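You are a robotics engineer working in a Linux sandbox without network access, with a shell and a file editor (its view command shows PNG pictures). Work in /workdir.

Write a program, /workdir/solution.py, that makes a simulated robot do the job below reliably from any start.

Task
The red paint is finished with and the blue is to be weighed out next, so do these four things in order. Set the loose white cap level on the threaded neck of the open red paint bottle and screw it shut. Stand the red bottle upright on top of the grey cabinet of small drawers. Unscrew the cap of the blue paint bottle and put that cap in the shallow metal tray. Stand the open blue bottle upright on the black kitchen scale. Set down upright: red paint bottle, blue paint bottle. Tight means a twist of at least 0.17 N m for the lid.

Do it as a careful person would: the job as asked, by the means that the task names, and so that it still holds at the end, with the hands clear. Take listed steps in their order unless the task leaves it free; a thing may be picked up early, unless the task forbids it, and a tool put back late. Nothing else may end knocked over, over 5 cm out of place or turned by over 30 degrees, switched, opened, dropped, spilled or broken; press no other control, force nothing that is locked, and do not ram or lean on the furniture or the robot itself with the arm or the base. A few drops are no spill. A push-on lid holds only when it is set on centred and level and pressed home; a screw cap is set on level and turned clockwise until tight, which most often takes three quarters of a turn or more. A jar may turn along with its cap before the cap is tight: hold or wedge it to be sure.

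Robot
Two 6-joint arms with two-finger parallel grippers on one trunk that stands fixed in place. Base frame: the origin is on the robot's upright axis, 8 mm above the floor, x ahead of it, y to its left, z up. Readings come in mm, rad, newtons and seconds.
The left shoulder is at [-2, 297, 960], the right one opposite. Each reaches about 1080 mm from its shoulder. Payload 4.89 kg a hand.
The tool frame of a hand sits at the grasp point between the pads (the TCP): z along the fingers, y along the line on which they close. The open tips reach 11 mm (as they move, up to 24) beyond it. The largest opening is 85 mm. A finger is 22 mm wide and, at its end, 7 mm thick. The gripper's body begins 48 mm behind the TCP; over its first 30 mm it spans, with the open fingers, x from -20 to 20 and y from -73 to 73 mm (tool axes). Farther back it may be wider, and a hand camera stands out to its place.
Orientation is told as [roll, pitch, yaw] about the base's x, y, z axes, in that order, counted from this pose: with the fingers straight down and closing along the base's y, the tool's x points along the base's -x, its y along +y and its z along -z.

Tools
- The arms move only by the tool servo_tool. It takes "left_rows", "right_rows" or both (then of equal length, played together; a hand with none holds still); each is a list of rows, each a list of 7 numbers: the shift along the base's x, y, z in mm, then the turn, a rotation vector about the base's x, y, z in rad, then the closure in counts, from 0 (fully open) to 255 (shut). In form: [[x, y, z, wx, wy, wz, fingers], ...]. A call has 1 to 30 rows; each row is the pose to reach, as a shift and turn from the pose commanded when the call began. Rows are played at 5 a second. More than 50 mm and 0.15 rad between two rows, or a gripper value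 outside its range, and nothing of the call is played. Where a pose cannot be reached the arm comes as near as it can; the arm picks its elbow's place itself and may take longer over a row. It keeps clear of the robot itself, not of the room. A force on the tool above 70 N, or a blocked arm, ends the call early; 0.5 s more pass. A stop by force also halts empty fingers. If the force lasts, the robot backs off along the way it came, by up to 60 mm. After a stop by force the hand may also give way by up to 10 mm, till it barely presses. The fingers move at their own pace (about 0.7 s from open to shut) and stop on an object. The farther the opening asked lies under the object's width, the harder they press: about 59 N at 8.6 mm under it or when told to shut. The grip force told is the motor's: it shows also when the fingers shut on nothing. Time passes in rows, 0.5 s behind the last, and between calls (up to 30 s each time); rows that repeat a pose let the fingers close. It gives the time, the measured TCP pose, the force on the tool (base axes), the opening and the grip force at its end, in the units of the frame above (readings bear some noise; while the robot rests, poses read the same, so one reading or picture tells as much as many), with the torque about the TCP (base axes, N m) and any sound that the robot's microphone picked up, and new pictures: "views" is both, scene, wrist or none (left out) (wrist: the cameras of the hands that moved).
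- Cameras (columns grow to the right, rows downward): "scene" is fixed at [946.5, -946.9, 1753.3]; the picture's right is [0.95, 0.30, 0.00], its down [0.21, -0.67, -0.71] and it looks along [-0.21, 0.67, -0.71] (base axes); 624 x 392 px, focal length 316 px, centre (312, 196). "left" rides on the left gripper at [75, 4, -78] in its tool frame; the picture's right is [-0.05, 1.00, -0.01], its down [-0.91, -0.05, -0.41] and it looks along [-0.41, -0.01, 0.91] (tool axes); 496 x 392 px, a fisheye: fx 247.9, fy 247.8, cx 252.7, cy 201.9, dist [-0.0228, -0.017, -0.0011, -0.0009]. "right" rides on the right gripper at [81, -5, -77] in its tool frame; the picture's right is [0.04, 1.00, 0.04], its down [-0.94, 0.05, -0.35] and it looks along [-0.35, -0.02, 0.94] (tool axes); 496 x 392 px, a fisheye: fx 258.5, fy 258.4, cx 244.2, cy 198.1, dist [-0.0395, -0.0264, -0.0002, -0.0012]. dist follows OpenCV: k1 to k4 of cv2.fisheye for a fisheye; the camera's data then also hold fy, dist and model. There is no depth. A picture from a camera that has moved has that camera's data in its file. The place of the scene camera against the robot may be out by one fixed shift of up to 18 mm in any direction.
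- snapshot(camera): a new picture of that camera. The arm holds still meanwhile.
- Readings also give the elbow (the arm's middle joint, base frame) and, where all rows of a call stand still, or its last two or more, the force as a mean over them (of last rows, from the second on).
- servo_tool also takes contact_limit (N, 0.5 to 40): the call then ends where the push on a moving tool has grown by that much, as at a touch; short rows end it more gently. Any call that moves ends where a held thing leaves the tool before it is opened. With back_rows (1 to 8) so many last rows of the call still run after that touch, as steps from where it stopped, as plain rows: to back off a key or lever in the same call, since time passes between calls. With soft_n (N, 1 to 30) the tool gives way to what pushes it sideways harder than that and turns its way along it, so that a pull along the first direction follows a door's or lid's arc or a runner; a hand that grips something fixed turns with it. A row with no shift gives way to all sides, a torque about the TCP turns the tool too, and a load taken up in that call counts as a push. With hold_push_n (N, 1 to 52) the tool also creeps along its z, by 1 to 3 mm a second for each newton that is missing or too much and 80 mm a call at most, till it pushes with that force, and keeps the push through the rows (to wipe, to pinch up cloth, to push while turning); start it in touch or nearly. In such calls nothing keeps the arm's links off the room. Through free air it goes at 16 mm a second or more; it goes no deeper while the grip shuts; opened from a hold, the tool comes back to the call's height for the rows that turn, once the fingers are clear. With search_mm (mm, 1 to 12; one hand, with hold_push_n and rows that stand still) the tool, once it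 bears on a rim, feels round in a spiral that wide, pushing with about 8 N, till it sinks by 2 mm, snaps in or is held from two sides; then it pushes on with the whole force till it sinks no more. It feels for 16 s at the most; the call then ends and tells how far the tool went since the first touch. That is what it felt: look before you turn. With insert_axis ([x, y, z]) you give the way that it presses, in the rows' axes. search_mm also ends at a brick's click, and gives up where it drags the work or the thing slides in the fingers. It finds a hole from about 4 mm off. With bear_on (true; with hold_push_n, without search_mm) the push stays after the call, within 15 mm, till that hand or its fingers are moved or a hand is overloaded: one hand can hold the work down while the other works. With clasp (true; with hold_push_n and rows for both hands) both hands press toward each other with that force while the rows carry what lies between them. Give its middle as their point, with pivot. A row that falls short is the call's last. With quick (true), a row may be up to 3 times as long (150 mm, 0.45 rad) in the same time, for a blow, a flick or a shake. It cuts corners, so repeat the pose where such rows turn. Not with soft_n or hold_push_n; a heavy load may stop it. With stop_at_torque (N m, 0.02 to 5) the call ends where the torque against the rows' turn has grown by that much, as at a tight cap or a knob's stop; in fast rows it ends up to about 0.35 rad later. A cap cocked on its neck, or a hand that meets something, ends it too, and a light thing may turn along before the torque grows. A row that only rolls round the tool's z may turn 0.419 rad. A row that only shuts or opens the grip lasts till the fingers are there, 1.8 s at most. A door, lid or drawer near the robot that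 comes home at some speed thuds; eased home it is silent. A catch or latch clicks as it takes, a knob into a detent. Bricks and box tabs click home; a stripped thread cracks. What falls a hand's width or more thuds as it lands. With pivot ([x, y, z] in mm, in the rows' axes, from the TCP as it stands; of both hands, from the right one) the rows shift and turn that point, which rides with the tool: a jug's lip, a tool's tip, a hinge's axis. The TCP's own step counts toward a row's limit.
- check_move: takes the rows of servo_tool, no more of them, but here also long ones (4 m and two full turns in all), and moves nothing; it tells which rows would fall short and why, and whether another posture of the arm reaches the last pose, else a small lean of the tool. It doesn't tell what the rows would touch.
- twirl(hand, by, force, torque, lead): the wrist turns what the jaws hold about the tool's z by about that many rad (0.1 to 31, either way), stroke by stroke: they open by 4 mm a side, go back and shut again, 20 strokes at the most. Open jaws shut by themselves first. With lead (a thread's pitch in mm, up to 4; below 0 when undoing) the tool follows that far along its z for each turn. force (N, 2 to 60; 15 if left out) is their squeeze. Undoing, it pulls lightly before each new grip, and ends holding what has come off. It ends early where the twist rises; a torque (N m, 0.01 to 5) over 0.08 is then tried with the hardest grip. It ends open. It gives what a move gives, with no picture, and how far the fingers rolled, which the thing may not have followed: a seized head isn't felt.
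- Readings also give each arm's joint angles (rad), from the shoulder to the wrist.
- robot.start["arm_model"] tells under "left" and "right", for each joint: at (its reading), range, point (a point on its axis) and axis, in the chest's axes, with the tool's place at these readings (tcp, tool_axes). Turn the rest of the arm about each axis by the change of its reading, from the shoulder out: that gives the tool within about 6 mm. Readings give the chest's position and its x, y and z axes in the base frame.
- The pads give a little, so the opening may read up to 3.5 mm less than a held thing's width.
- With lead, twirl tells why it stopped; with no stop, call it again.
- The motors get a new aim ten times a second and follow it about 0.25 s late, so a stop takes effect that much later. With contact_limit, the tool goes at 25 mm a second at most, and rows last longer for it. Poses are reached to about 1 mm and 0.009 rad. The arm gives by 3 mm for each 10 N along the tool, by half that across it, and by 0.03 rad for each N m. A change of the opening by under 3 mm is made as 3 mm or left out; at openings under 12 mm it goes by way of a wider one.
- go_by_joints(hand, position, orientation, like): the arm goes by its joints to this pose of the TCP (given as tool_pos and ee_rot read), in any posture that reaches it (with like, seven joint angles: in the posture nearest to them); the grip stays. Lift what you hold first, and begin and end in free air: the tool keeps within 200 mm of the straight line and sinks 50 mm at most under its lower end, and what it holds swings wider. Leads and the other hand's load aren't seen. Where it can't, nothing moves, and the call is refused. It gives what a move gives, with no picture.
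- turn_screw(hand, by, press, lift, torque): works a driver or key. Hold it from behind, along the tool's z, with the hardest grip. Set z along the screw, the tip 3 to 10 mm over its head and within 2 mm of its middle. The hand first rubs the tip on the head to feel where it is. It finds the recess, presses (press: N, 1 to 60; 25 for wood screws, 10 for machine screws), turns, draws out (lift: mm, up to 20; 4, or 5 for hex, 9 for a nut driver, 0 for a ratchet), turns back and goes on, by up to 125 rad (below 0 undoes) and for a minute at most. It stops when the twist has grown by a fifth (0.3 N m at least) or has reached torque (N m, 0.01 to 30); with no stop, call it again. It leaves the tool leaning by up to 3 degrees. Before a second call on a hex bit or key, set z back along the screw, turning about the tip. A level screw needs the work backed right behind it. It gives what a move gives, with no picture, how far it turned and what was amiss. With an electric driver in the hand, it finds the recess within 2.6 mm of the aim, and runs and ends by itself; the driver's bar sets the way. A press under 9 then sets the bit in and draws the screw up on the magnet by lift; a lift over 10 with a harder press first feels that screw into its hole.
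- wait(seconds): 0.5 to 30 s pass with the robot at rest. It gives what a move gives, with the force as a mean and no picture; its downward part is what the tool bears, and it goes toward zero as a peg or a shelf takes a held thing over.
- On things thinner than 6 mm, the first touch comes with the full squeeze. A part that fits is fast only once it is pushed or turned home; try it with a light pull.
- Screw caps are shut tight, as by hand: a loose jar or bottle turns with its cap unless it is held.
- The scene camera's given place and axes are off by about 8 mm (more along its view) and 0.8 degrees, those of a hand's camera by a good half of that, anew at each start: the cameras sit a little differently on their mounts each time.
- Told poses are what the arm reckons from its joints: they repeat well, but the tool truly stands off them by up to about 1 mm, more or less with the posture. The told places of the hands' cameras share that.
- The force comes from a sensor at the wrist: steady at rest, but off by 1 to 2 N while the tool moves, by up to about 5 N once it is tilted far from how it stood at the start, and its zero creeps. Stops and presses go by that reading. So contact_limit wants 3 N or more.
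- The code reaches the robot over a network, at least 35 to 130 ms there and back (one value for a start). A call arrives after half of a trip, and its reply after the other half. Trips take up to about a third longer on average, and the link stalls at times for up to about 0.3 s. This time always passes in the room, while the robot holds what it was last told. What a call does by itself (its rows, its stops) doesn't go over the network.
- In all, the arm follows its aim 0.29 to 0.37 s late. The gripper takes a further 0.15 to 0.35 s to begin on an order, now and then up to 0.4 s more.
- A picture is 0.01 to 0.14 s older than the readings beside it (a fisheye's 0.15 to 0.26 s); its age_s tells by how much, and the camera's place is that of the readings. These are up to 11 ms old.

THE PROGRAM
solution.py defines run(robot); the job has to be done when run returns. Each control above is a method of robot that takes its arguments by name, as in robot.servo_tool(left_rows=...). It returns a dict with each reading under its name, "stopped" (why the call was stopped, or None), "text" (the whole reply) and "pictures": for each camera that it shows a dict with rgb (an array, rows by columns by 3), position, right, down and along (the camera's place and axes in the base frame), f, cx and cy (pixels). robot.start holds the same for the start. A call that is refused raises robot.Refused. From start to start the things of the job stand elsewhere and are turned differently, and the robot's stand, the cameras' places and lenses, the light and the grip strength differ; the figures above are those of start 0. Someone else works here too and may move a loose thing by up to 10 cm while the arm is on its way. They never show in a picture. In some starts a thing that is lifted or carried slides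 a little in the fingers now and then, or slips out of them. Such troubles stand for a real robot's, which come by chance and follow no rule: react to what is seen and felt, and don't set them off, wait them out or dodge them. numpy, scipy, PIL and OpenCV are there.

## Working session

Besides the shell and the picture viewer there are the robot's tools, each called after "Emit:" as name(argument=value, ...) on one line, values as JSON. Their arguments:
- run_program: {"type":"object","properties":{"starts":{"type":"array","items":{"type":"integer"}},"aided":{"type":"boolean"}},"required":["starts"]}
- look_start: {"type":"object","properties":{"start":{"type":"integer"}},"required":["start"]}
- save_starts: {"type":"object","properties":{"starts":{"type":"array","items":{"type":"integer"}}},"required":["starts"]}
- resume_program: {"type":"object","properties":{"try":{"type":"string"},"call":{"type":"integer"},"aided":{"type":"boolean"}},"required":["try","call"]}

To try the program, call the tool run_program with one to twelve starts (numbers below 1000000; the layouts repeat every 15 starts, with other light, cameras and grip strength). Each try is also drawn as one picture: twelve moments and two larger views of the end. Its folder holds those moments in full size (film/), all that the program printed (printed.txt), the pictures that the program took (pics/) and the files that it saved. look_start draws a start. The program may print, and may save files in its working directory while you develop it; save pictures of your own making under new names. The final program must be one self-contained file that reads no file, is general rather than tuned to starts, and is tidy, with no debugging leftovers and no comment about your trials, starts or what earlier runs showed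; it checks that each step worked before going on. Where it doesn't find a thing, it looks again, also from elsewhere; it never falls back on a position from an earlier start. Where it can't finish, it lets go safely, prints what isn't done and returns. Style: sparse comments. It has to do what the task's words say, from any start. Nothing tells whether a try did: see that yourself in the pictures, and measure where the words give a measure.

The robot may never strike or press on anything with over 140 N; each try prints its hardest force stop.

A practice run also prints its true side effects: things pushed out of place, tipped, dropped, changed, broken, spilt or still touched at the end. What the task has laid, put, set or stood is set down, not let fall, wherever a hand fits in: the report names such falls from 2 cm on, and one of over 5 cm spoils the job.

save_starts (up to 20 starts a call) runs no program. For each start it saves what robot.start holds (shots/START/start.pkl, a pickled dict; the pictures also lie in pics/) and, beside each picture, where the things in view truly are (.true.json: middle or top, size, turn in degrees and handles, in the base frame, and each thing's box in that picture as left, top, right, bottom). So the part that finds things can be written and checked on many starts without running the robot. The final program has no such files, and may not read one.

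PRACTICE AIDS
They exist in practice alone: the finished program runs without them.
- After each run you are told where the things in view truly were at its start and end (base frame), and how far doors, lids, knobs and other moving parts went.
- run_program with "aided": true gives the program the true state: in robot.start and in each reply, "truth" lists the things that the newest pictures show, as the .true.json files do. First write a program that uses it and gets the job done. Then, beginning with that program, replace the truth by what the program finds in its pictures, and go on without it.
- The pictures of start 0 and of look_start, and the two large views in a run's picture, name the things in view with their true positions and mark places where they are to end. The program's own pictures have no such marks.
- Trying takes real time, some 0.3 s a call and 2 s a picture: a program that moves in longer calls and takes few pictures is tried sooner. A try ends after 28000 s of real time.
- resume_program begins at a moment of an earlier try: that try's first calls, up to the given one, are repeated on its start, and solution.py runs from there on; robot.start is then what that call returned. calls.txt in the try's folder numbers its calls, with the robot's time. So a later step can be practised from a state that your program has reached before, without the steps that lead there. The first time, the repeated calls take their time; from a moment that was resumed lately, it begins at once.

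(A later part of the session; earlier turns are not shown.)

```bash
cd /workdir && cat src/30_view.py src/40_find.py
```

```text
class View:
    """One picture with its camera. The mount is a correction to the camera's told place."""

    def __init__(self, picture, bodies, mount):
        self.rgb = np.asarray(picture["rgb"], np.float32)
        self.shade = np.log(self.rgb + 15)
        self.told = np.array([picture[key] for key in ("position", "right", "down", "along")], float)
        self.focal = np.array([picture["f"], picture.get("fy", picture["f"])])
        self.centre = np.array([picture["cx"], picture["cy"]])
        self.lens = np.r_[picture["dist"][::-1], 1] if picture.get("model") == "fisheye" else None
        self.mount = mount
        self.depth = self.free_depth(bodies)
        self.edge_maps = {}
        self.chroma = None

    @property
    def position(self):
        return self.told[0] + self.mount[:3] @ self.told[1:]

    @property
    def axes(self):
        return Rotation.from_rotvec(self.mount[3:]).as_matrix() @ self.told[1:]

    def project(self, points):
        v = (points - self.position) @ self.axes.T
        if self.lens is None:
            return self.centre + self.focal * v[..., :2] / np.maximum(v[..., 2:], 1e-3)
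        r = np.hypot(v[..., :1], v[..., 1:2]) + 1e-9
        angle = np.arctan2(r, v[..., 2:])
        return self.centre + self.focal * v[..., :2] / r * angle * np.polyval(self.lens, np.minimum(angle, 1.3) ** 2)

    def rays(self, pixels):
        m = (pixels - self.centre) / self.focal
        r = norm(m)[..., None] + 1e-9
        angle = np.arctan(r)
        for _ in range(0 if self.lens is None else 8):
            angle = r / np.polyval(self.lens, np.minimum(angle, 1.3) ** 2)
        return np.concatenate([m / r * np.sin(angle), np.cos(angle)], -1) @ self.axes

    def free_depth(self, bodies):
        """How far each pixel sees before the robot, or the rim of the lens, is in the way."""
        rows, columns = self.rgb.shape[:2]
        pixels = np.stack(np.meshgrid(np.arange(0, columns, 4), np.arange(0, rows, 4)), -1) + 1.5
        rays, depth = self.rays(pixels), np.full(pixels.shape[:2], 1e4, np.float32)
        for centre, radius in zip(*bodies):
            offset = centre - self.position
            if norm(offset) > radius + 25:
                ahead = rays @ offset
                hit = (ahead > 0) & (offset @ offset - ahead ** 2 < (radius + 2) ** 2)
                depth[hit] = np.minimum(depth[hit], ahead[hit])
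        if self.lens is not None:
            depth[norm(pixels - self.centre) > 0.485 * columns] = 0
        return cv2.resize(depth, (columns, rows), interpolation=cv2.INTER_NEAREST)

    def read(self, image, points):
        """The image's values at these points; NaN where they are out of sight."""
        pixels = self.project(points).reshape(-1, 2).astype(np.float32)
        count = len(pixels)
        pixels = np.resize(pixels, (-(-count // 1000), 1000, 2))
        values = cv2.remap(image, pixels, None, cv2.INTER_LINEAR, borderMode=cv2.BORDER_REPLICATE)
        values = values.reshape(-1, *image.shape[2:])[:count].reshape(points.shape[:-1] + image.shape[2:])
        depth = cv2.remap(self.depth, pixels, None, cv2.INTER_NEAREST).ravel()[:count]
        values[depth.reshape(points.shape[:-1]) < norm(points - self.position)] = np.nan
        return values

    def balance(self, points):
        """Work out each pixel's saturation and hue, taking these points for grey."""
        grey = self.read(self.rgb, points)
        grey = grey[np.isfinite(grey[:, 0])]
        rgb = cv2.GaussianBlur(self.rgb, None, 0.6) / (np.median(grey, 0) + 1 if len(grey) > 10 else [145, 130, 120])
        self.chroma = np.float32(rgb @ level(np.arange(3) * 2 * np.pi / 3)[:, :2] / (rgb.max(-1, keepdims=True) + 0.05))

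    def edges(self, blur):
        """Edge strength and doubled direction, so that the two sides of a line add up."""
        if blur not in self.edge_maps:
            shade = cv2.GaussianBlur(self.shade, None, 0.8)
            slope = cv2.Sobel(shade, -1, 1, 0) + 1j * cv2.Sobel(shade, -1, 0, 1)
            size = (np.abs(slope) ** 2).mean(-1)
            doubled = (slope ** 2).mean(-1) / (np.sqrt(size + 0.01) * (np.sqrt(size) + 0.4))
            self.edge_maps[blur] = cv2.GaussianBlur(np.float32(np.dstack([doubled.real, doubled.imag])), None, blur)
        return self.edge_maps[blur]

    def edge_match(self, dashes, blur):
        """How well the picture's edges run along these short lines, from -1 to 1."""
        ends = self.project(dashes)
        way = (ends[..., 1, :] - ends[..., 0, :]) @ [1, 1j] + 1e-9
        edge = self.read(self.edges(blur), dashes[..., 0, :]) @ [1, 1j]
        return -np.real(edge * np.conj(way) / way)
COUNTER, COUNTER_HEIGHT = (498, 210), 800
CABINET, CABINET_HEIGHT = (197, 80), 300
SCALE, SCALE_HEIGHT = (85, 110), 18
TRAY, TRAY_HEIGHT = (58, 41), 22


def placed(points, places):
    """A model's points, stood at each [x, y, z, yaw]."""
    turns = Rotation.from_rotvec(places[:, 3:4] * UP).inv().as_matrix()
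    return (places[:, None, :3] + points.reshape(-1, 3) @ turns).reshape(len(places), *points.shape)


def dashed(lines, step):
    dashes = []
    for a, b in np.array(lines, float):
        count = int(np.ceil(norm(b - a) / step))
        dashes += [(p, p + (b - a) / norm(b - a)) for p in a + (np.arange(count)[:, None] + 0.5) / count * (b - a)]
    return np.array(dashes)


def seen_mean(values):
    """The mean over the views that see something; 0 where none does."""
    values = np.array(values)
    return np.nansum(values, 0) / np.maximum(np.isfinite(values).sum(0), 1)


def evenly(matches):
    """A mean over lines and their dashes that is high only if every line shows."""
    return np.sqrt(np.maximum(matches.mean(-1), 0)).mean(-1) ** 2


def scored(score, places):
    return np.concatenate([score(part) for part in np.array_split(places, len(places) // 2000 + 1)])


def climb(score, place, steps, rounds=4):
    """The best place near this one and its score, by ever finer lattices."""
    offsets = grid(*[np.arange(-2, 3) * step if step else [0] for step in steps])
    for _ in range(rounds):
        scores = score(place + offsets)
        place, offsets = place + offsets[scores.argmax()], offsets / 2
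    return place, scores.max()


def peaks(places, scores, count, apart):
    best = []
    for _ in range(count):
        best.append(places[scores.argmax()])
        scores = np.where(norm(places[:, :2] - best[-1][:2]) < apart, -np.inf, scores)
    return best


def cabinet_score(views, step, blur):
    (w, d), h = CABINET, CABINET_HEIGHT
    lines = [[(u, -d, 0), (u, -d, h)] for u in np.linspace(-w, w, 5)]
    lines += [[(-w, -d, z), (w, -d, z)] for z in np.linspace(0, h, 5)] + [[(-w, d, h), (w, d, h)]]
    for u in (-w, w):
        lines += [[(u, -d, z), (u, d, z)] for z in (0, h)] + [[(u, d, 0), (u, d, h)]]
    model = dashed(lines, step)
    faces = np.array([(0, -1, 0), (0, 0, 1), (-1, 0, 0), (1, 0, 0)])
    levels = np.array([d, h, w, w])
    on_face = np.abs(model[:, 0] @ faces.T - levels) < 0.1

    def score(places):
        dashes, total = placed(model, places), 0
        normals = placed(faces, places) - places[:, None, :3]
        for view in views:
            facing = np.einsum("cfi,ci->cf", normals, view.position - places[:, :3]) > levels + 40
            total += (np.nan_to_num(view.edge_match(dashes, blur)) * (facing @ on_face.T)).mean(-1)
        return total / len(views)
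    return score


def find_cabinet(views, places):
    """The best of these places for the cabinet, refined, and its score."""
    rough, fine = cabinet_score(views, 100, 3), cabinet_score(views, 25, 1.2)
    guesses = [climb(rough, place, (8, 8, 0, 0.04), 2)[0] for place in peaks(places, scored(rough, places), 15, 40)]
    return max((climb(fine, place, (5, 5, 5, 0.015), 3) for place in guesses), key=lambda fit: fit[1])


def outline_score(views, lines, blur):
    model = np.array([dashed([line], norm(np.subtract(*line)) / 7.5) for line in lines])

    def score(places):
        dashes = placed(model, places)
        return evenly(seen_mean([view.edge_match(dashes, blur) for view in views]))
    return score


def find_counter(views, cabinet):
    """The middle of the counter's top; the cabinet stands at its back."""
    w, d = COUNTER
    lines = [[(u, -d, 0), (u, 0, 0)] for u in (-w, w)]
    lines += [[(0, v, 0), (u, v, 0)] for u in (-w, w) for v in (-d, 21 - d)]
    middles = cabinet.at(grid(np.arange(-320, 321, 5), np.arange(-150, -60, 5), [0]))
    places = np.c_[middles, np.full(len(middles), cabinet.yaw)]
    guess = places[scored(outline_score(views, lines, 2), places).argmax()]
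    return climb(outline_score(views, lines, 1), guess, (3, 3, 0, 0.005), 2)[0]


def rectangle(half, height):
    """The straight parts of an outline with rounded corners."""
    w, d = half
    return ([[(u, 8 - d, height), (u, d - 8, height)] for u in (-w, w)]
            + [[(8 - w, v, height), (w - 8, v, height)] for v in (-d, d)])


def find_rectangle(views, feet, half, height):
    """The best place for a flat thing, and its score."""
    lines = rectangle(half, height)
    yaws = np.arange(0, np.pi, 0.2)
    places = np.c_[np.repeat(feet, len(yaws), 0), np.tile(yaws, len(feet))]
    rough, fine = outline_score(views, lines, 3), outline_score(views, lines, 1.2)
    guesses = peaks(places, scored(rough, places), 6, 15)
    return max((climb(fine, place, (4, 4, 0, 0.06), 3) for place in guesses), key=lambda fit: fit[1])


def find_scale(views, feet):
    """The scale, turned so that its display is at -y, or None."""
    place, score = find_rectangle(views, feet, SCALE, SCALE_HEIGHT)
    scale = Solid(place[:3], SCALE_HEIGHT, SCALE, place[3])
    patch = grid(np.arange(-24, 25, 6), [-6, 0, 6], [SCALE_HEIGHT])
    near, far = (seen_mean([view.read(view.shade, scale.at(patch + [0, v, 0])).mean() for view in views]) for v in (-86, 86))
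    return replace(scale, yaw=scale.yaw + np.pi * (far > near)) if score > 0.3 and abs(near - far) > 0.25 else None


def find_tray(views, feet):
    place, score = find_rectangle(views, feet, TRAY, TRAY_HEIGHT)
    return Solid(place[:3], TRAY_HEIGHT, TRAY, place[3], margin=3, hollow=True) if score > 0.25 else None


def stands_still(view, solid):
    """How well the outline of a flat thing shows where it was last seen."""
    score = outline_score([view], rectangle(solid.half, solid.height), 1.5)
    return climb(score, np.r_[solid.foot, solid.yaw], (2.5, 2.5, 0, 0.02), 2)[1]


def clutter(views, spots):
    """How many edges show round each of these spots."""
    disc = grid(np.arange(-16, 17, 2), np.arange(-16, 17, 2), [5])
    total = []
    for view in views:
        shade = cv2.GaussianBlur(view.shade.mean(-1), None, 1.0)
        slope = np.hypot(cv2.Sobel(shade, -1, 1, 0), cv2.Sobel(shade, -1, 0, 1))
        total.append(view.read(slope, spots[:, None] + disc[norm(disc[:, :2]) < 17]))
    return seen_mean(total).mean(-1)
```

```bash
cd /workdir && cat src/45_round.py
```

```text
# Bodies of revolution: (from height, radius, to height, radius, shade); a shade of 0 is background.
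BOTTLE = [(0, 16.5, 10, 17.3, 1), (10, 17.3, 30, 17.3, 0), (30, 17.3, 54, 17.3, 0), (54, 17.3, 71, 17.3, 1),
          (71, 17.3, 82, 8.7, 1), (82, 8.7, 98, 8.7, 1)]
CAPPED_BOTTLE = BOTTLE[:-1] + [(83, 12, 102, 12, 0)]
CAP = [(0, 12, 16, 12, 1), (16, 12, 16, 12, 2)]
CAP_HEIGHT = 16


@dataclass(eq=False)
class Round(Solid):
    """A bottle or a cap; up is where its own top points."""
    up: np.ndarray = field(default_factory=UP.copy)
    quality: float = 0.0
    colour: complex = 0
    capped: bool = False

    @classmethod
    def posed(cls, shape, base, up, **traits):
        length, radius = shape[-1][2], np.ceil(max(part[1] for part in shape))
        middle = base + length / 2 * up
        if up[2]:
            return cls(middle - length / 2 * UP, length, radius=radius, up=up, **traits)
        return cls(middle - radius * UP, 2 * radius, (max(length / 2 - radius, 2), 0), bearing(up), radius, up=up, **traits)

    @property
    def hue(self):
        return np.degrees(np.angle(self.colour))

    def unlike(self, other):
        """The difference of hue; sightings of one bottle stay below 1."""
        return abs(np.degrees(np.angle(self.colour / other.colour))) / 14


def circle(axis):
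    return level(np.arange(32) * np.pi / 16)[:, :2] @ np.linalg.svd(axis[None])[2][1:]


def rings(shape, foot, axis):
    ring = circle(axis)
    return np.array([np.vstack([foot + low * axis + a * ring, foot + high * axis + b * ring]) for low, a, high, b, _ in shape])


def likeness(view, image, shape, foot, axis, border):
    """A function that tells how much of the image round this place a body at a nearby place explains."""
    outline = view.project(rings(shape, foot, axis)).reshape(-1, 2)
    pad = max(4, border * view.focal[0] / norm(foot + shape[-1][2] / 2 * axis - view.position))
    low = np.maximum(outline.min(0) - pad, 0).astype(int)
    high = np.minimum(outline.max(0) + pad, image.shape[1::-1]).astype(int)
    if (high - low).min() < 6:
        return lambda *place: 0.0
    window = np.s_[low[1]:high[1], low[0]:high[0]]
    near = np.zeros(image[window].shape[:2], np.uint8)
    hull = cv2.convexHull(np.int32(outline - low))
    cv2.polylines(cv2.fillConvexPoly(near, hull, 1), [hull], True, 1, int(2 * pad))
    used = (near > 0) & (view.depth[window] > norm(foot - view.position))
    if used.sum() < max(30, 0.3 * near.sum()):
        return lambda *place: 0.0
    y, x = np.divide(np.nonzero(used), np.array(used.shape)[:, None])
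    ground = np.linalg.qr(np.stack([np.ones_like(x), x, y], -1))[0]
    values = cv2.GaussianBlur(image[window], None, 0.7)[used].reshape(len(x), -1)
    values = values - ground @ (ground.T @ values)
    zoom = int(np.clip(400 / (high - low).max(), 2, 6))

    def explained(foot, axis):
        canvas = np.zeros(np.multiply(used.shape, zoom), np.uint8)
        corners = np.int32(((view.project(rings(shape, foot, axis)) - low + 0.5) * zoom - 0.5) * 16)
        eye = (view.position - foot) @ axis
        for i in np.argsort([-abs(eye - (part[0] + part[2]) / 2) for part in shape]):
            cv2.fillConvexPoly(canvas, cv2.convexHull(corners[i]), shape[i][4], shift=4)
        layers = [cv2.resize(np.float32(canvas == shade + 1), used.shape[::-1], interpolation=cv2.INTER_AREA)
                  for shade in range(max(part[4] for part in shape))]
        layers = np.stack([cv2.GaussianBlur(layer, None, 1.0)[used] for layer in layers], -1)
        layers = layers - ground @ (ground.T @ layers)
        return ((layers @ np.linalg.lstsq(layers, values, rcond=None)[0]) ** 2).sum() / ((values ** 2).sum() + 1e-9)
    return explained


def fit_round(view, image, shape, place, spreads, border=8):
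    """Fit the parameters of place(), which gives a body's foot and axis, to the image."""
    def misfit(parameters):
        return -judge(*place(parameters))

    spreads = np.array(spreads, float)
    judge = likeness(view, image, shape, *place(0 * spreads), border + spreads[0])
    best = min(grid(*[np.linspace(-1, 1, 5 if len(spreads) < 3 else 3)] * len(spreads)) * spreads, key=misfit)
    for scale in (0.4, 0.1):
        judge = likeness(view, image, shape, *place(best), border)
        simplex = best + np.vstack([0 * spreads, np.diag(spreads * scale)])
        fit = minimize(misfit, best, method="Nelder-Mead",
                       options=dict(initial_simplex=simplex, xatol=0.05, fatol=1e-3, maxfev=60 * len(spreads)))
        best = fit.x
    return (*place(best), -fit.fun)


def shows(view, points, solids):
    """True if the view sees all the points, past the robot and the solids."""
    points = np.atleast_2d(points)
    way = view.position - points
    sight = points + np.arange(10, 420, 10)[:, None, None] * way / np.maximum(norm(way), 420)[:, None]
    return np.isfinite(view.read(view.shade, points)).all() and all(solid.distance(sight).min() > 0 for solid in solids)


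def paint_map(view, colour):
    """Where the picture has this colour, with the glints filled in."""
    own = view.chroma @ [1, 1j] / colour
    paint = np.float32(np.clip(own.real - 1.5 * np.abs(own.imag), 0.25, 0.8))
    return cv2.morphologyEx(paint, cv2.MORPH_CLOSE, cv2.getStructuringElement(cv2.MORPH_ELLIPSE, (5, 5)))


def stood(foot):
    return lambda shift: (foot + [*shift, 0], UP)


def laid(place, height):
    """Places for a lying body whose axis passes [x, y, z] at this height above its base, and points along the yaw."""
    def near(shift):
        up = level(place[3] + shift[2] / 25)
        return place[:3] + [*shift[:2], 0] - height * up, up
    return near


def nearest_clear(views, points, solids):
    clear = [view for view in views if shows(view, points, solids)]
    return sorted(clear, key=lambda view: norm(view.position - points.mean(0)))[:2]


def fit_bottle(views, colour, capped, place, spreads):
    """Fit a bottle in each view; it loses in quality as far as the views disagree."""
    shape = CAPPED_BOTTLE if capped else BOTTLE
    bases, ups, qualities = map(np.array, zip(*(fit_round(view, paint_map(view, colour), shape, place, spreads) for view in views)))
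    quality = qualities.mean() - max(0, norm(np.ptp(bases, axis=0)) - 12) / 60
    return Round.posed(shape, bases.mean(0), unit(ups.sum(0)), quality=quality, colour=colour, capped=capped)


def find_bottles(views, feet, solids):
    """The paint bottles that stand on these feet, the clearest first."""
    core = grid([-5, 5], [-5, 5], [-7, 0, 7])
    ring = 32 * level(np.arange(8) * np.pi / 4)

    def colour(view, points):
        return view.read(view.chroma, points[..., None, :] + core).mean(-2) @ [1, 1j]

    def contrast(view, points):
        inner = colour(view, points)
        outer = seen_mean(view.read(view.chroma, points + ring[:, None])) @ [1, 1j]
        return np.abs(inner) - np.maximum(0, np.real(outer * np.exp(-1j * np.angle(inner))))

    fits, points = [], feet + 62 * UP
    for point in peaks(points, seen_mean([contrast(view, points) for view in views]), 10, 30):
        clear = nearest_clear(views, point + core, solids)
        paint = max((colour(view, point) for view in clear), key=abs, default=0)
        if abs(paint) > 0.14:
            fits += [(fit_bottle(clear, paint, capped, stood(point - 62 * UP), (10, 10)), clear[0].position) for capped in (False, True)]
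    bottles = []
    for bottle, eye in sorted(fits, key=lambda fit: -fit[0].quality):
        sight = bottle.foot + 62 * UP - eye
        if bottle.quality > 0.72 and all(norm(np.cross(other.foot - bottle.foot, sight)) > 20 * norm(sight) for other in bottles):
            bottles.append(bottle)
    return bottles


def find_lying_bottle(views, feet, solids, known):
    """The best fit of a known bottle on its side; its quality tells whether to believe it."""
    maps = [paint_map(view, known.colour) for view in views]
    painted = [grid([-6, 0, 8], [-8, 8], [0]), grid([-60], [-8, 8], [0])]
    bare = [grid([-45, -33, -21], [-6, 6], [10]), grid([-60, 0, 25], [-26, 26], [0])]

    def paint(points):
        return seen_mean([view.read(image, points) for view, image in zip(views, maps)])

    def score(places):
        return sum(sign * paint(placed(part, places)).mean(-1) for sign, parts in ((1, painted), (-1, bare)) for part in parts)

    points = feet + 17.5 * UP
    points = points[np.argsort(-paint(points))[:400]]
    places = np.c_[np.repeat(points, len(HEADINGS), 0), np.tile(HEADINGS, len(points))]
    fits = [replace(known, quality=0)]
    for place in peaks(places, scored(score, places), 3, 25):
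        clear = nearest_clear(views, place[None, :3], solids)
        if clear:
            fits.append(fit_bottle(clear, known.colour, known.capped, laid(place, 64), (5, 5, 5)))
    return max(fits, key=lambda fit: fit.quality)


def round_spots(views, feet, radius, height, blur):
    """The feet above which a small ring shows best."""
    rim = radius * level(HEADINGS[::2]) + height * UP
    model = np.stack([rim, rim + level(HEADINGS[::2] + np.pi / 2)], 1)

    def score(feet):
        return seen_mean([view.edge_match(feet[:, None, None] + model, blur).mean(-1) for view in views])

    return peaks(feet, scored(score, feet), 10, 18)


def ring_shade(view, middle, axis, radius):
    return view.read(view.shade, middle + radius * circle(axis)).mean(-1)


def find_cap(views, feet, solids):
    """The loose cap, standing on its mouth, or None."""
    caps = []
    for spot in round_spots(views, feet, 12, CAP_HEIGHT, 1.2):
        for view in nearest_clear(views, spot + CAP_HEIGHT * UP + 12 * circle(UP), solids)[:1]:
            foot, _, quality = fit_round(view, view.shade, CAP, stood(spot), (8, 8), 5)
            inner, outer = (ring_shade(view, foot + CAP_HEIGHT * UP, UP, radius) for radius in (7, 16))
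            contrast = np.median(np.nan_to_num(inner - outer))
            quality -= 0.27 * min(contrast, 1)
            if contrast > 0 and quality > 0.6:
                caps.append(Round.posed(CAP, foot, UP, margin=3, quality=quality))
    return max(caps, key=lambda cap: cap.quality, default=None)


def cap_outline(view, middles, axes):
    """The five stretches of edge that caps with these middles and axes show to the view."""
    sight = unit(view.position - middles)[:, None, None]
    axes = axes[:, None, None] * np.copysign(1, (sight * axes[:, None, None]).sum(-1, keepdims=True))
    side = unit(np.cross(axes, sight) + 1e-6)
    front, k = np.cross(side, axes), np.linspace(-1, 1, 7)[:, None]
    angles = np.array([k, k + np.pi, k, 0 * k + np.pi / 2, 0 * k - np.pi / 2])
    heights = np.array([0 * k + 8, 0 * k + 8, 0 * k - 8, 5 * k, 5 * k])
    outward = np.cos(angles) * front + np.sin(angles) * side
    points = middles[:, None, None] + heights * axes + 12 * outward
    return np.stack([points, points + np.cross(np.where(np.abs(heights) < 8, sight, axes), outward)], -2)


def cap_score(views, lying, blur):
    def score(places):
        axes = level(places[:, 3]) if lying else np.tile(UP, (len(places), 1))
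        return evenly(seen_mean([view.edge_match(cap_outline(view, places[:, :3], axes), blur) for view in views]))
    return score


def find_fallen_cap(views, feet, solids, known):
    """The loose cap, whichever way it lies, or None. Its mouth shows as a bright rim round a darker inside."""
    caps, nearest = [], min(norm(feet - view.position).min() for view in views)
    for spot in round_spots(views, feet, 11, 13, np.clip(600 / nearest, 1.3, 4)):
        clear = nearest_clear(views, spot + 12 * UP + 12 * circle(UP), solids)
        for lying, yaw in [(False, 0), *product([True], HEADINGS[:12:3])] if clear else []:
            place, _ = climb(cap_score(clear, lying, 1.5), np.r_[spot + (12 if lying else 8) * UP, yaw], (3, 3, 0, 0), 1)
            place, quality = climb(cap_score(clear, lying, 0.7), place, (1.5, 1.5, 0, 0.15 * lying))
            middle, sight = place[:3], unit(clear[0].position - place[:3])
            axis = level(place[3]) * np.copysign(1, level(place[3]) @ sight) if lying else UP
            body, ground = (ring_shade(clear[0], middle, sight, radius) for radius in (7, 16))
            rim, inside = (ring_shade(clear[0], middle + 8 * axis, axis, radius) for radius in (10.6, 7.5))
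            hollow = np.mean(rim - inside)
            mouth_faces_us = hollow > 0.1 if axis @ sight > 0.35 else axis @ known.up < 0
            contrast = max(body.max(), rim.max()) - np.median(ground)
            quality -= 0.12 * min(contrast, 1.3)
            if quality > 0.24 and hollow > -0.2 and contrast > 0:
                up = -axis if mouth_faces_us else axis
                caps.append(Round.posed(CAP, middle - 8 * up, up, margin=3, quality=quality))
    return max(caps, key=lambda cap: cap.quality - min(0.1, norm(cap.foot - known.foot) / 1000), default=None)
```

```bash
cd /workdir && cat src/50_bench.py src/55_carry.py
```

```text
class Bench:
    """What is known of the workplace, and the looking that finds it out."""
    HUES = {"red": 0, "blue": -132}

    def __init__(self, rig):
        self.rig, self.solids, self.arm = rig, rig.solids, rig.arms["right"]
        self.mount = np.zeros(6)
        self.fallen = set()

    def views(self):
        pictures = self.rig.reply["pictures"].items()
        return [View(picture, self.rig.bodies(), self.mount if name == "right" else np.zeros(6)) for name, picture in pictures]

    def shoot(self):
        self.arm.play([self.arm.pose], views="wrist")
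        view = self.views()[0]
        view.balance(self.feet(15, clear_of=("scale", "tray")))
        return view

    def feet(self, step, middle=None, reach=150, clear_of=()):
        """A lattice over all that a thing may stand on."""
        counter = self.solids["counter"]
        feet = counter.at(grid(*[np.arange(8 - half, half - 8, step) for half in COUNTER], [counter.height]))
        if middle is not None:
            feet = feet[norm((feet - middle)[:, :2]) < reach]
        for name in self.solids.keys() & set(clear_of):
            feet = feet[self.solids[name].outside(feet) > 8]
        for name in self.solids.keys() & {"scale", "cabinet"}:
            feet[self.solids[name].outside(feet) < 0, 2] += self.solids[name].height
        return feet

    def bottles(self):
        return {name: solid for name, solid in self.solids.items() if isinstance(solid, Round) and name not in ("cap", self.rig.carried)}

    def free_spots(self, name, room=45):
        """Free places on the counter, those nearest to the named thing first."""
        feet = self.feet(25)
        feet = feet[self.solids["counter"].outside(feet) < -60]
        for other, solid in self.solids.items():
            if other not in (name, "counter"):
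                feet = feet[solid.outside(feet) > room]
        return feet[np.argsort(norm(feet - self.solids[name].foot))]

    def touch(self, points, doubt, ignore=()):
        """Feel for the surface at one of these points with shut fingers; returns its height."""
        arm = self.arm
        poses = np.vstack([poses_at(point + (FINGERTIP + doubt) * UP, grid(HEADINGS, [0], [0])) for point in points])
        arm.grip(0)
        arm.travel(poses, tightness(arm.clearance(poses, ignore=("counter", *ignore))) + 0.3 * arm.effort(poses))
        if not arm.feel(-2 * doubt * UP):
            raise Trouble("nothing was felt under the fingers")
        height = arm.position[2] - FINGERTIP
        arm.line(shifted(arm.pose, 15 * UP))
        return height

    def look_at(self, point, distance, heading=None, slant=0.0, ignore=()):
        """Take a picture from the best place with a clear sight of the point."""
        arm = self.arm
        poses = poses_at(point, grid(HEADINGS, [-0.3, 0, 0.25, 0.5, 0.75], [0]))
        poses = np.vstack([shifted(poses, -tool_axes(poses) @ (arm.camera + distance * sight)) for sight in (arm.gaze, UP)])
        sights = poses[:, :3] + tool_axes(poses) @ arm.camera - point
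        lines = point + np.linspace(0.1, 1, 12)[:, None, None] * sights
        gaps = [solid.distance(lines) for name, solid in self.solids.items() if name not in ignore and solid.height > 30]
        gaps += [norm(lines - centre) - radius for centre, radius in zip(*self.rig.partner(arm).body())]
        costs = tightness(arm.clearance(poses), 40) + np.clip(1 - np.min(gaps, (0, 1)) / 18, 0, 3) * 2
        costs += 2 * np.abs(np.arccos(np.clip(sights[:, 2] / distance, -1, 1)) - slant) + 0.1 * arm.effort(poses)
        if heading is not None:
            costs += 0.7 * np.abs(wrap(poses[:, 3] - heading))
        arm.travel(poses, costs)
        return self.shoot()

    def furnish(self, views, place, margin):
        cabinet = Solid(place[:3], CABINET_HEIGHT, np.add(CABINET, 5), place[3], margin=margin)
        top = find_counter(views, cabinet)
        counter = Solid(top[:3] - COUNTER_HEIGHT * UP, COUNTER_HEIGHT, COUNTER, top[3], margin=0)
        wall = Solid(counter.at([0, COUNTER[1] + 500, 0]), 3000, (3000, 500), counter.yaw, margin=margin + 15)
        self.solids.update(cabinet=cabinet, counter=counter, wall=wall)

    def find_furniture(self):
        """A first idea of the cabinet, the counter and the wall, from afar."""
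        places = grid(np.arange(250, 1100, 24), np.arange(-900, 900, 24), [COUNTER_HEIGHT], np.arange(-np.pi, np.pi, 0.11))
        ahead = (places[:, :2] * level(places[:, 3] + np.pi / 2)[:, :2]).sum(-1)
        places = places[(ahead > 400) & (norm(places[:, :2]) < 1100)]
        views = self.views()
        place, score = find_cabinet(views, places)
        for heading, enough in ((-0.5, 0.18), (0.5, 0.14)):
            if score < enough:
                self.arm.travel(np.r_[self.arm.pose[:3], heading, 0.4, 0])
                self.arm.play([self.arm.pose], views="wrist")
                views += self.views()
                place, score = find_cabinet(views, places)
        if score < 0.11:
            raise Trouble("the cabinet is not to be seen")
        self.furnish(views, place, 45)

    def overview(self, turn=0.0):
        counter = self.solids["counter"]
        return [self.look_at(counter.at([u, -105, counter.height]), 450, counter.yaw + np.pi / 2 + turn) for u in (-310, 10, 330)]

    def explore(self):
        """Measure the furniture from close by, find the things on it, and calibrate the hand's camera."""
        views, cabinet = self.overview(), self.solids["cabinet"]
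        feet = cabinet.at(grid(np.arange(-200, 201, 20), np.arange(-60, 61, 20), [0]))
        place, score = find_cabinet(views[:2], np.c_[feet, np.full(len(feet), cabinet.yaw)])
        if score < 0.15:
            raise Trouble("the cabinet is not where it seemed to be")
        self.furnish(views, place, 10)
        self.take_stock(views, "cap")
        place[2] = self.calibrate()
        self.furnish(views, climb(cabinet_score(views[:2], 25, 1.2), place, (3, 3, 0, 0.01))[0], 10)
        self.take_stock(views)
        for name in ("scale", "tray", "red", "blue"):
            if name not in self.solids:
                self.locate(name, 380)

    def calibrate(self):
        """Correct the camera's mount from sightings of the loose cap and a touch beside it; returns the counter's height."""
        facing = self.solids["counter"].yaw + np.pi / 2
        self.locate("cap")
        spots = self.free_spots("cap")
        height = self.touch(spots[self.solids["cap"].outside(spots) > 35][:5], 35)
        for name in self.solids.keys() - {"shelf", "mast", "counter"}:
            self.solids[name].foot[2] += height - self.top
        self.solids["counter"].foot[2] = height - COUNTER_HEIGHT
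        for _ in range(3):
            sightings = []
            for turn, slant, distance in ((-1.4, 0, 280), (0, 0.7, 250), (1.4, 0, 280), (0.3, 0.3, 220)):
                view = self.locate("cap", distance, facing + turn, slant)
                sightings.append((view, view.project(self.solids["cap"].foot + 14 * UP)))
            foot = self.solids["cap"].foot

            def misses(unknowns):
                self.mount[:] = unknowns[3:]
                pixels = [view.project(foot + unknowns[:3] + 14 * UP) - pixel for view, pixel in sightings]
                return np.r_[np.ravel(pixels) / 0.35, unknowns[2] / 0.7, self.mount[:3] / 2.5, self.mount[3:] / 0.005]

            fit = least_squares(misses, np.zeros(9), x_scale=[1] * 6 + [0.002] * 3)
            if norm(misses(fit.x)) < 7:
                foot[:2] += fit.x[:2]
                return height
            self.mount[:] = 0
        raise Trouble("the sightings of the cap do not agree")

    def take_stock(self, views, *extra):
        for name in ("scale", "tray", "bottles", *extra):
            self.spot(name, views)

    def spot(self, name, views, middle=None):
        """Look for a thing in these views, near the middle if there is one; True if it is there."""
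        if name == "scale":
            found = find_scale(views, self.feet(10, middle, clear_of=("cabinet",)) * [1, 1, 0] + self.top * UP)
        elif name == "tray":
            found = find_tray(views, self.feet(8, middle, clear_of=("cabinet", "scale")))
        elif name == "cap":
            found = self.cap_in(views, self.feet(4, middle, clear_of=("cabinet", "tray", *self.bottles())))
        else:
            return name in self.enter(self.bottles_in(views, self.feet(4, middle, clear_of=("tray",))), name)
        if found:
            self.solids[name] = found
        return bool(found)

    @property
    def top(self):
        return self.solids["counter"].foot[2] + COUNTER_HEIGHT

    def cap_in(self, views, feet):
        tall = [self.solids["cabinet"], *(replace(bottle, radius=22, height=bottle.height + 4) for bottle in self.bottles().values())]
        if "cap" not in self.fallen:
            return find_cap(views, feet[feet[:, 2] < self.top + 1], tall)
        scale = self.solids["scale"]
        display = replace(scale, foot=scale.at([0, -86, 0]), half=(40, 22))
        feet = feet[(display.outside(feet) > 0) & (self.solids["counter"].outside(feet) < -20)]
        return find_fallen_cap(views, feet, tall, self.solids["cap"])

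    def bottles_in(self, views, feet):
        tall = [self.solids["cabinet"]]
        found = find_bottles(views, feet, tall)
        for name in self.fallen & self.bottles().keys():
            lying = find_lying_bottle(views, feet, tall, self.solids[name])
            rivals = [other for other in found if lying.outside(other.foot) < 70 and (other.quality < 0.8 or other.unlike(lying) < 1)]
            if lying.quality > max([0.76] + [rival.quality for rival in rivals]):
                found = [lying] + [other for other in found if other not in rivals]
        return found

    def enter(self, found, sought):
        """Match bottles to those already known; returns the names of those seen."""
        pairs = [(new.unlike(old) + norm(new.foot - old.foot) / 400, name, new)
                 for (name, old), new in product(self.bottles().items(), found)]
        pairs += [(0.9 + abs(new.hue - hue) / 50, name, new) for (name, hue), new in product(self.HUES.items(), found)
                  if name not in self.solids and new.capped == (name == "blue")]
        names = {}
        for cost, name, new in sorted(pairs, key=lambda pair: pair[0]):
            if cost < 1.35 and new not in names and name not in names.values():
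                names[new] = name
        for new in found:
            name = names.get(new, f"bottle {len(self.solids)}")
            if sought in (name, "bottles") or new.quality > 0.85:
                self.solids[name] = new
        return names.values()

    def locate(self, name, distance=260, heading=None, slant=0.2):
        """Find a thing afresh from close by, searching wider if need be; returns the view that shows it."""
        misses = 0
        for _ in range(8):
            known = self.solids.get(name)
            if known and misses % 3 < 2:
                point, views = known.foot + known.height / 2 * UP, []
                for turn in range(1 + (name in self.fallen)):
                    heading = self.arm.pose[3] + 1.4 if turn or misses else heading
                    views.append(self.look_at(point, distance + 120 * (misses % 3), heading, slant + 0.3 * turn, (name,)))
                if not self.spot(name, views, known.foot):
                    misses += 1
                elif norm(self.solids[name].foot - known.foot) < 30:
                    return views[-1]
            else:
                if misses > 3:
                    self.fallen.add(name)
                self.take_stock(self.overview((0.7, -0.7, 0)[misses // 3 % 3]), *{name} & {"cap"})
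                misses += 3 - misses % 3
        raise Trouble(f"the {name} is not to be found")
GRIP_HEIGHT, STAND_OFF = 66, 110


@dataclass
class Grasp:
    """A pose for taking a thing, the point of it that it is to rest on, and the lean for setting it down."""
    pose: np.ndarray
    foot: np.ndarray
    end_lean: float

    def stances(self, feet):
        """The poses that set the thing down on these feet."""
        angles = grid(HEADINGS, [self.end_lean], [self.pose[5]])
        offsets = tool_axes(poses_at(self.foot, angles)) @ ((self.foot - self.pose[:3]) @ tool_axes(self.pose))
        return np.vstack([poses_at(foot - offsets, angles) for foot in feet])


class Carrier:
    """Picks bottles and caps up and sets them down with the hand that looks."""

    def __init__(self, bench):
        self.bench, self.rig, self.solids, self.arm = bench, bench.rig, bench.solids, bench.arm
        self.grasp = None

    def cramp(self, name, poses, ignore=(), others=None):
        """The cost of coming in along the fingers to each pose, and of lifting from it."""
        stops = ((6 * UP, 0, 7), (25 * UP, 0, 7), (0, STAND_OFF / 2, 0), (0, STAND_OFF, 0))
        conditions = dict(ignore=(name, *ignore), opening=2 * self.solids[name].radius + 18, load=NO_LOAD, others=others)
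        return sum(tightness(self.arm.clearance(backed(shifted(poses, rise), back), leeway=leeway, **conditions))
                   for rise, back, leeway in stops) / 2

    @staticmethod
    def bottle_grasps(foot, lean=0.45, roll=0):
        return poses_at(foot + GRIP_HEIGHT * UP, grid(HEADINGS, [lean], [roll]))

    @staticmethod
    def low_grasps(foot, headings=HEADINGS, lean=0, roll=0, offset=0):
        """Poses with the fingertips just above what a low thing lies on."""
        tips = foot + level(headings) * (4 * np.sin(lean) - offset) + (2.5 + 11 * abs(np.sin(lean))) * UP
        return backed(poses_at(tips, np.c_[headings, np.tile([lean, roll], (len(tips), 1))]), FINGERTIP)

    def pick(self, name, options):
        """Stand off from the cheapest grasp till the thing is seen to keep still there, then take it."""
        arm, blind = self.arm, []
        size = 2 * self.solids[name].radius
        arm.grip(size + 18)
        for _ in range(5):
            known = self.solids[name]
            grasps, costs = zip(*options(known))
            poses = np.array([grasp.pose for grasp in grasps])
            costs += 0.05 * arm.effort(poses) + sum(3 * (np.abs(wrap(poses[:, 3] - heading)) < 0.8) for heading in blind)
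            chosen = arm.travel(backed(poses, STAND_OFF), costs)
            if not self.bench.spot(name, [self.bench.shoot()], known.foot):
                blind.append(poses[chosen, 3])
                self.bench.locate(name)
            elif norm(self.solids[name].foot - known.foot) < 8 and self.solids[name].up @ known.up > 0.95:
                break
            if abs(self.solids[name].up[2]) != abs(known.up[2]):
                raise Trouble(f"{name}: it lies otherwise than it seemed to")
        else:
            raise Trouble(f"{name}: not seen in front of the fingers")
        grasp = list(options(self.solids[name]))[chosen][0]
        arm.reach_in(grasp.pose, 55)
        if abs(arm.grip(0.76 * size) - size) > 4.5 or arm.empty:
            raise Trouble(f"{name}: not in the fingers")
        self.lift(name, grasp)

    def lift(self, name, grasp):
        thing, arm = self.solids[name], self.arm
        middle = thing.foot + thing.height / 2 * UP
        centres = middle + np.outer([-1, 0, 1], thing.up) * max(thing.half[0], thing.height / 2 - thing.radius)
        self.rig.carried, self.grasp = name, grasp
        arm.load = np.c_[(centres - arm.pose[:3]) @ tool_axes(arm.pose), np.full(3, thing.radius)]
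        arm.line(shifted(arm.pose, 18 * UP))

    def release(self, foot, spare=18):
        thing = self.solids[self.rig.carried]
        thing.foot, thing.up = foot, (tool_axes(self.arm.pose) @ tool_axes(self.grasp.pose).T @ thing.up).round(2)
        self.rig.carried, self.arm.load = None, NO_LOAD
        self.arm.grip(2 * thing.radius + spare)

    def put(self, name, feet, support=None, later=lambda poses: 0):
        arm = self.arm
        poses, feet = self.grasp.stances(feet), np.repeat(feet, len(HEADINGS), 0)
        costs = self.cramp(name, poses) + 0.1 * arm.effort(poses) + norm(feet - feet[0]) / 100 + later(poses)
        chosen = arm.travel(shifted(poses, 25 * UP), costs)
        view = self.bench.shoot()
        if support and stands_still(view, self.solids[support]) < 0.15:
            raise Trouble(f"the {support} has moved")
        if not arm.feel(-33 * UP):
            raise Trouble(f"{name}: nothing was felt under it")
        self.release(feet[chosen])
        arm.line(backed(poses[chosen], STAND_OFF))
        if not self.bench.spot(name, [self.bench.shoot()], feet[chosen]):
            self.bench.locate(name)
        if norm(self.solids[name].foot - feet[chosen]) > 20:
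            raise Trouble(f"{name}: not where it was put")

    def move_bottle(self, name, feet, support=None):
        def options(bottle):
            for lean, roll in product((0.45, 0.25, 0.65, 0.85), (0, np.pi)):
                poses = self.bottle_grasps(bottle.foot, lean, roll)
                ends = Grasp(poses[0], bottle.foot, lean).stances(feet)
                spins = np.abs(self.arm.solve(poses)[0][:, 5, None] - self.arm.solve(ends)[0][:, 5])
                costs = self.cramp(name, poses) + (self.cramp(name, ends) + 0.15 * spins).min(1) + abs(lean - 0.45) + roll / 4
                yield from zip((Grasp(pose, bottle.foot, lean) for pose in poses), costs)

        self.pick(name, options)
        self.put(name, feet, support)
        if self.solids[name].up[2] < 1:
            raise Trouble(f"the {name} bottle does not stand")

    def pick_cap(self):
        def options(cap):
            poses = self.low_grasps(cap.foot, HEADINGS if cap.up[2] else cap.yaw + HEADINGS[::12])
            return zip((Grasp(pose, cap.foot, 0) for pose in poses), self.cramp("cap", poses))

        self.pick("cap", options)

    def tip_up(self, name):
        """Give a fallen thing a quarter turn; where it lies too cramped for that, lay it somewhere roomier."""
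        feet = self.bench.free_spots(name, 60)[:60:5]
        offset = 0 if name == "cap" else 13

        def options(thing):
            headings = HEADINGS if thing.up[2] else bearing(-thing.up[None])
            reach = thing.radius if thing.up[2] else CAP_HEIGHT / 2 if name == "cap" else thing.half[0] + thing.radius
            for lean, roll in product(np.arange(-0.6, 1, 0.19), (0, np.pi)):
                poses = self.low_grasps(thing.foot, headings, lean, roll, offset)
                costs = self.cramp(name, poses)
                turned = [Grasp(pose, thing.foot + thing.height / 2 * UP + reach * level(pose[3]), lean - np.pi / 2) for pose in poses]
                yield from zip(turned, costs + self.cramp(name, turned[0].stances(feet)).min() + 1000 * (lean < 0))
                yield from zip((Grasp(pose, thing.foot, lean) for pose in poses), costs + 8 + abs(lean))

        def later(poses):
            spots = np.repeat(feet, len(HEADINGS), 0)
            return np.min([self.cramp(name, self.low_grasps(spots, poses[:, 3], *angles, offset))
                           for angles in ((0.54, 0), (0.73, np.pi))], 0) * (self.grasp.end_lean == self.grasp.pose[4])

        self.pick(name, options)
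        self.put(name, feet, later=later)

    def stand_up(self, name):
        """Find the thing, and stand it up if it has fallen over."""
        self.bench.locate(name)
        for _ in range(6):
            if self.solids[name].up[2] == 1:
                self.bench.fallen.discard(name)
                return
            self.tip_up(name)
        raise Trouble(f"{name}: it cannot be stood up")
```

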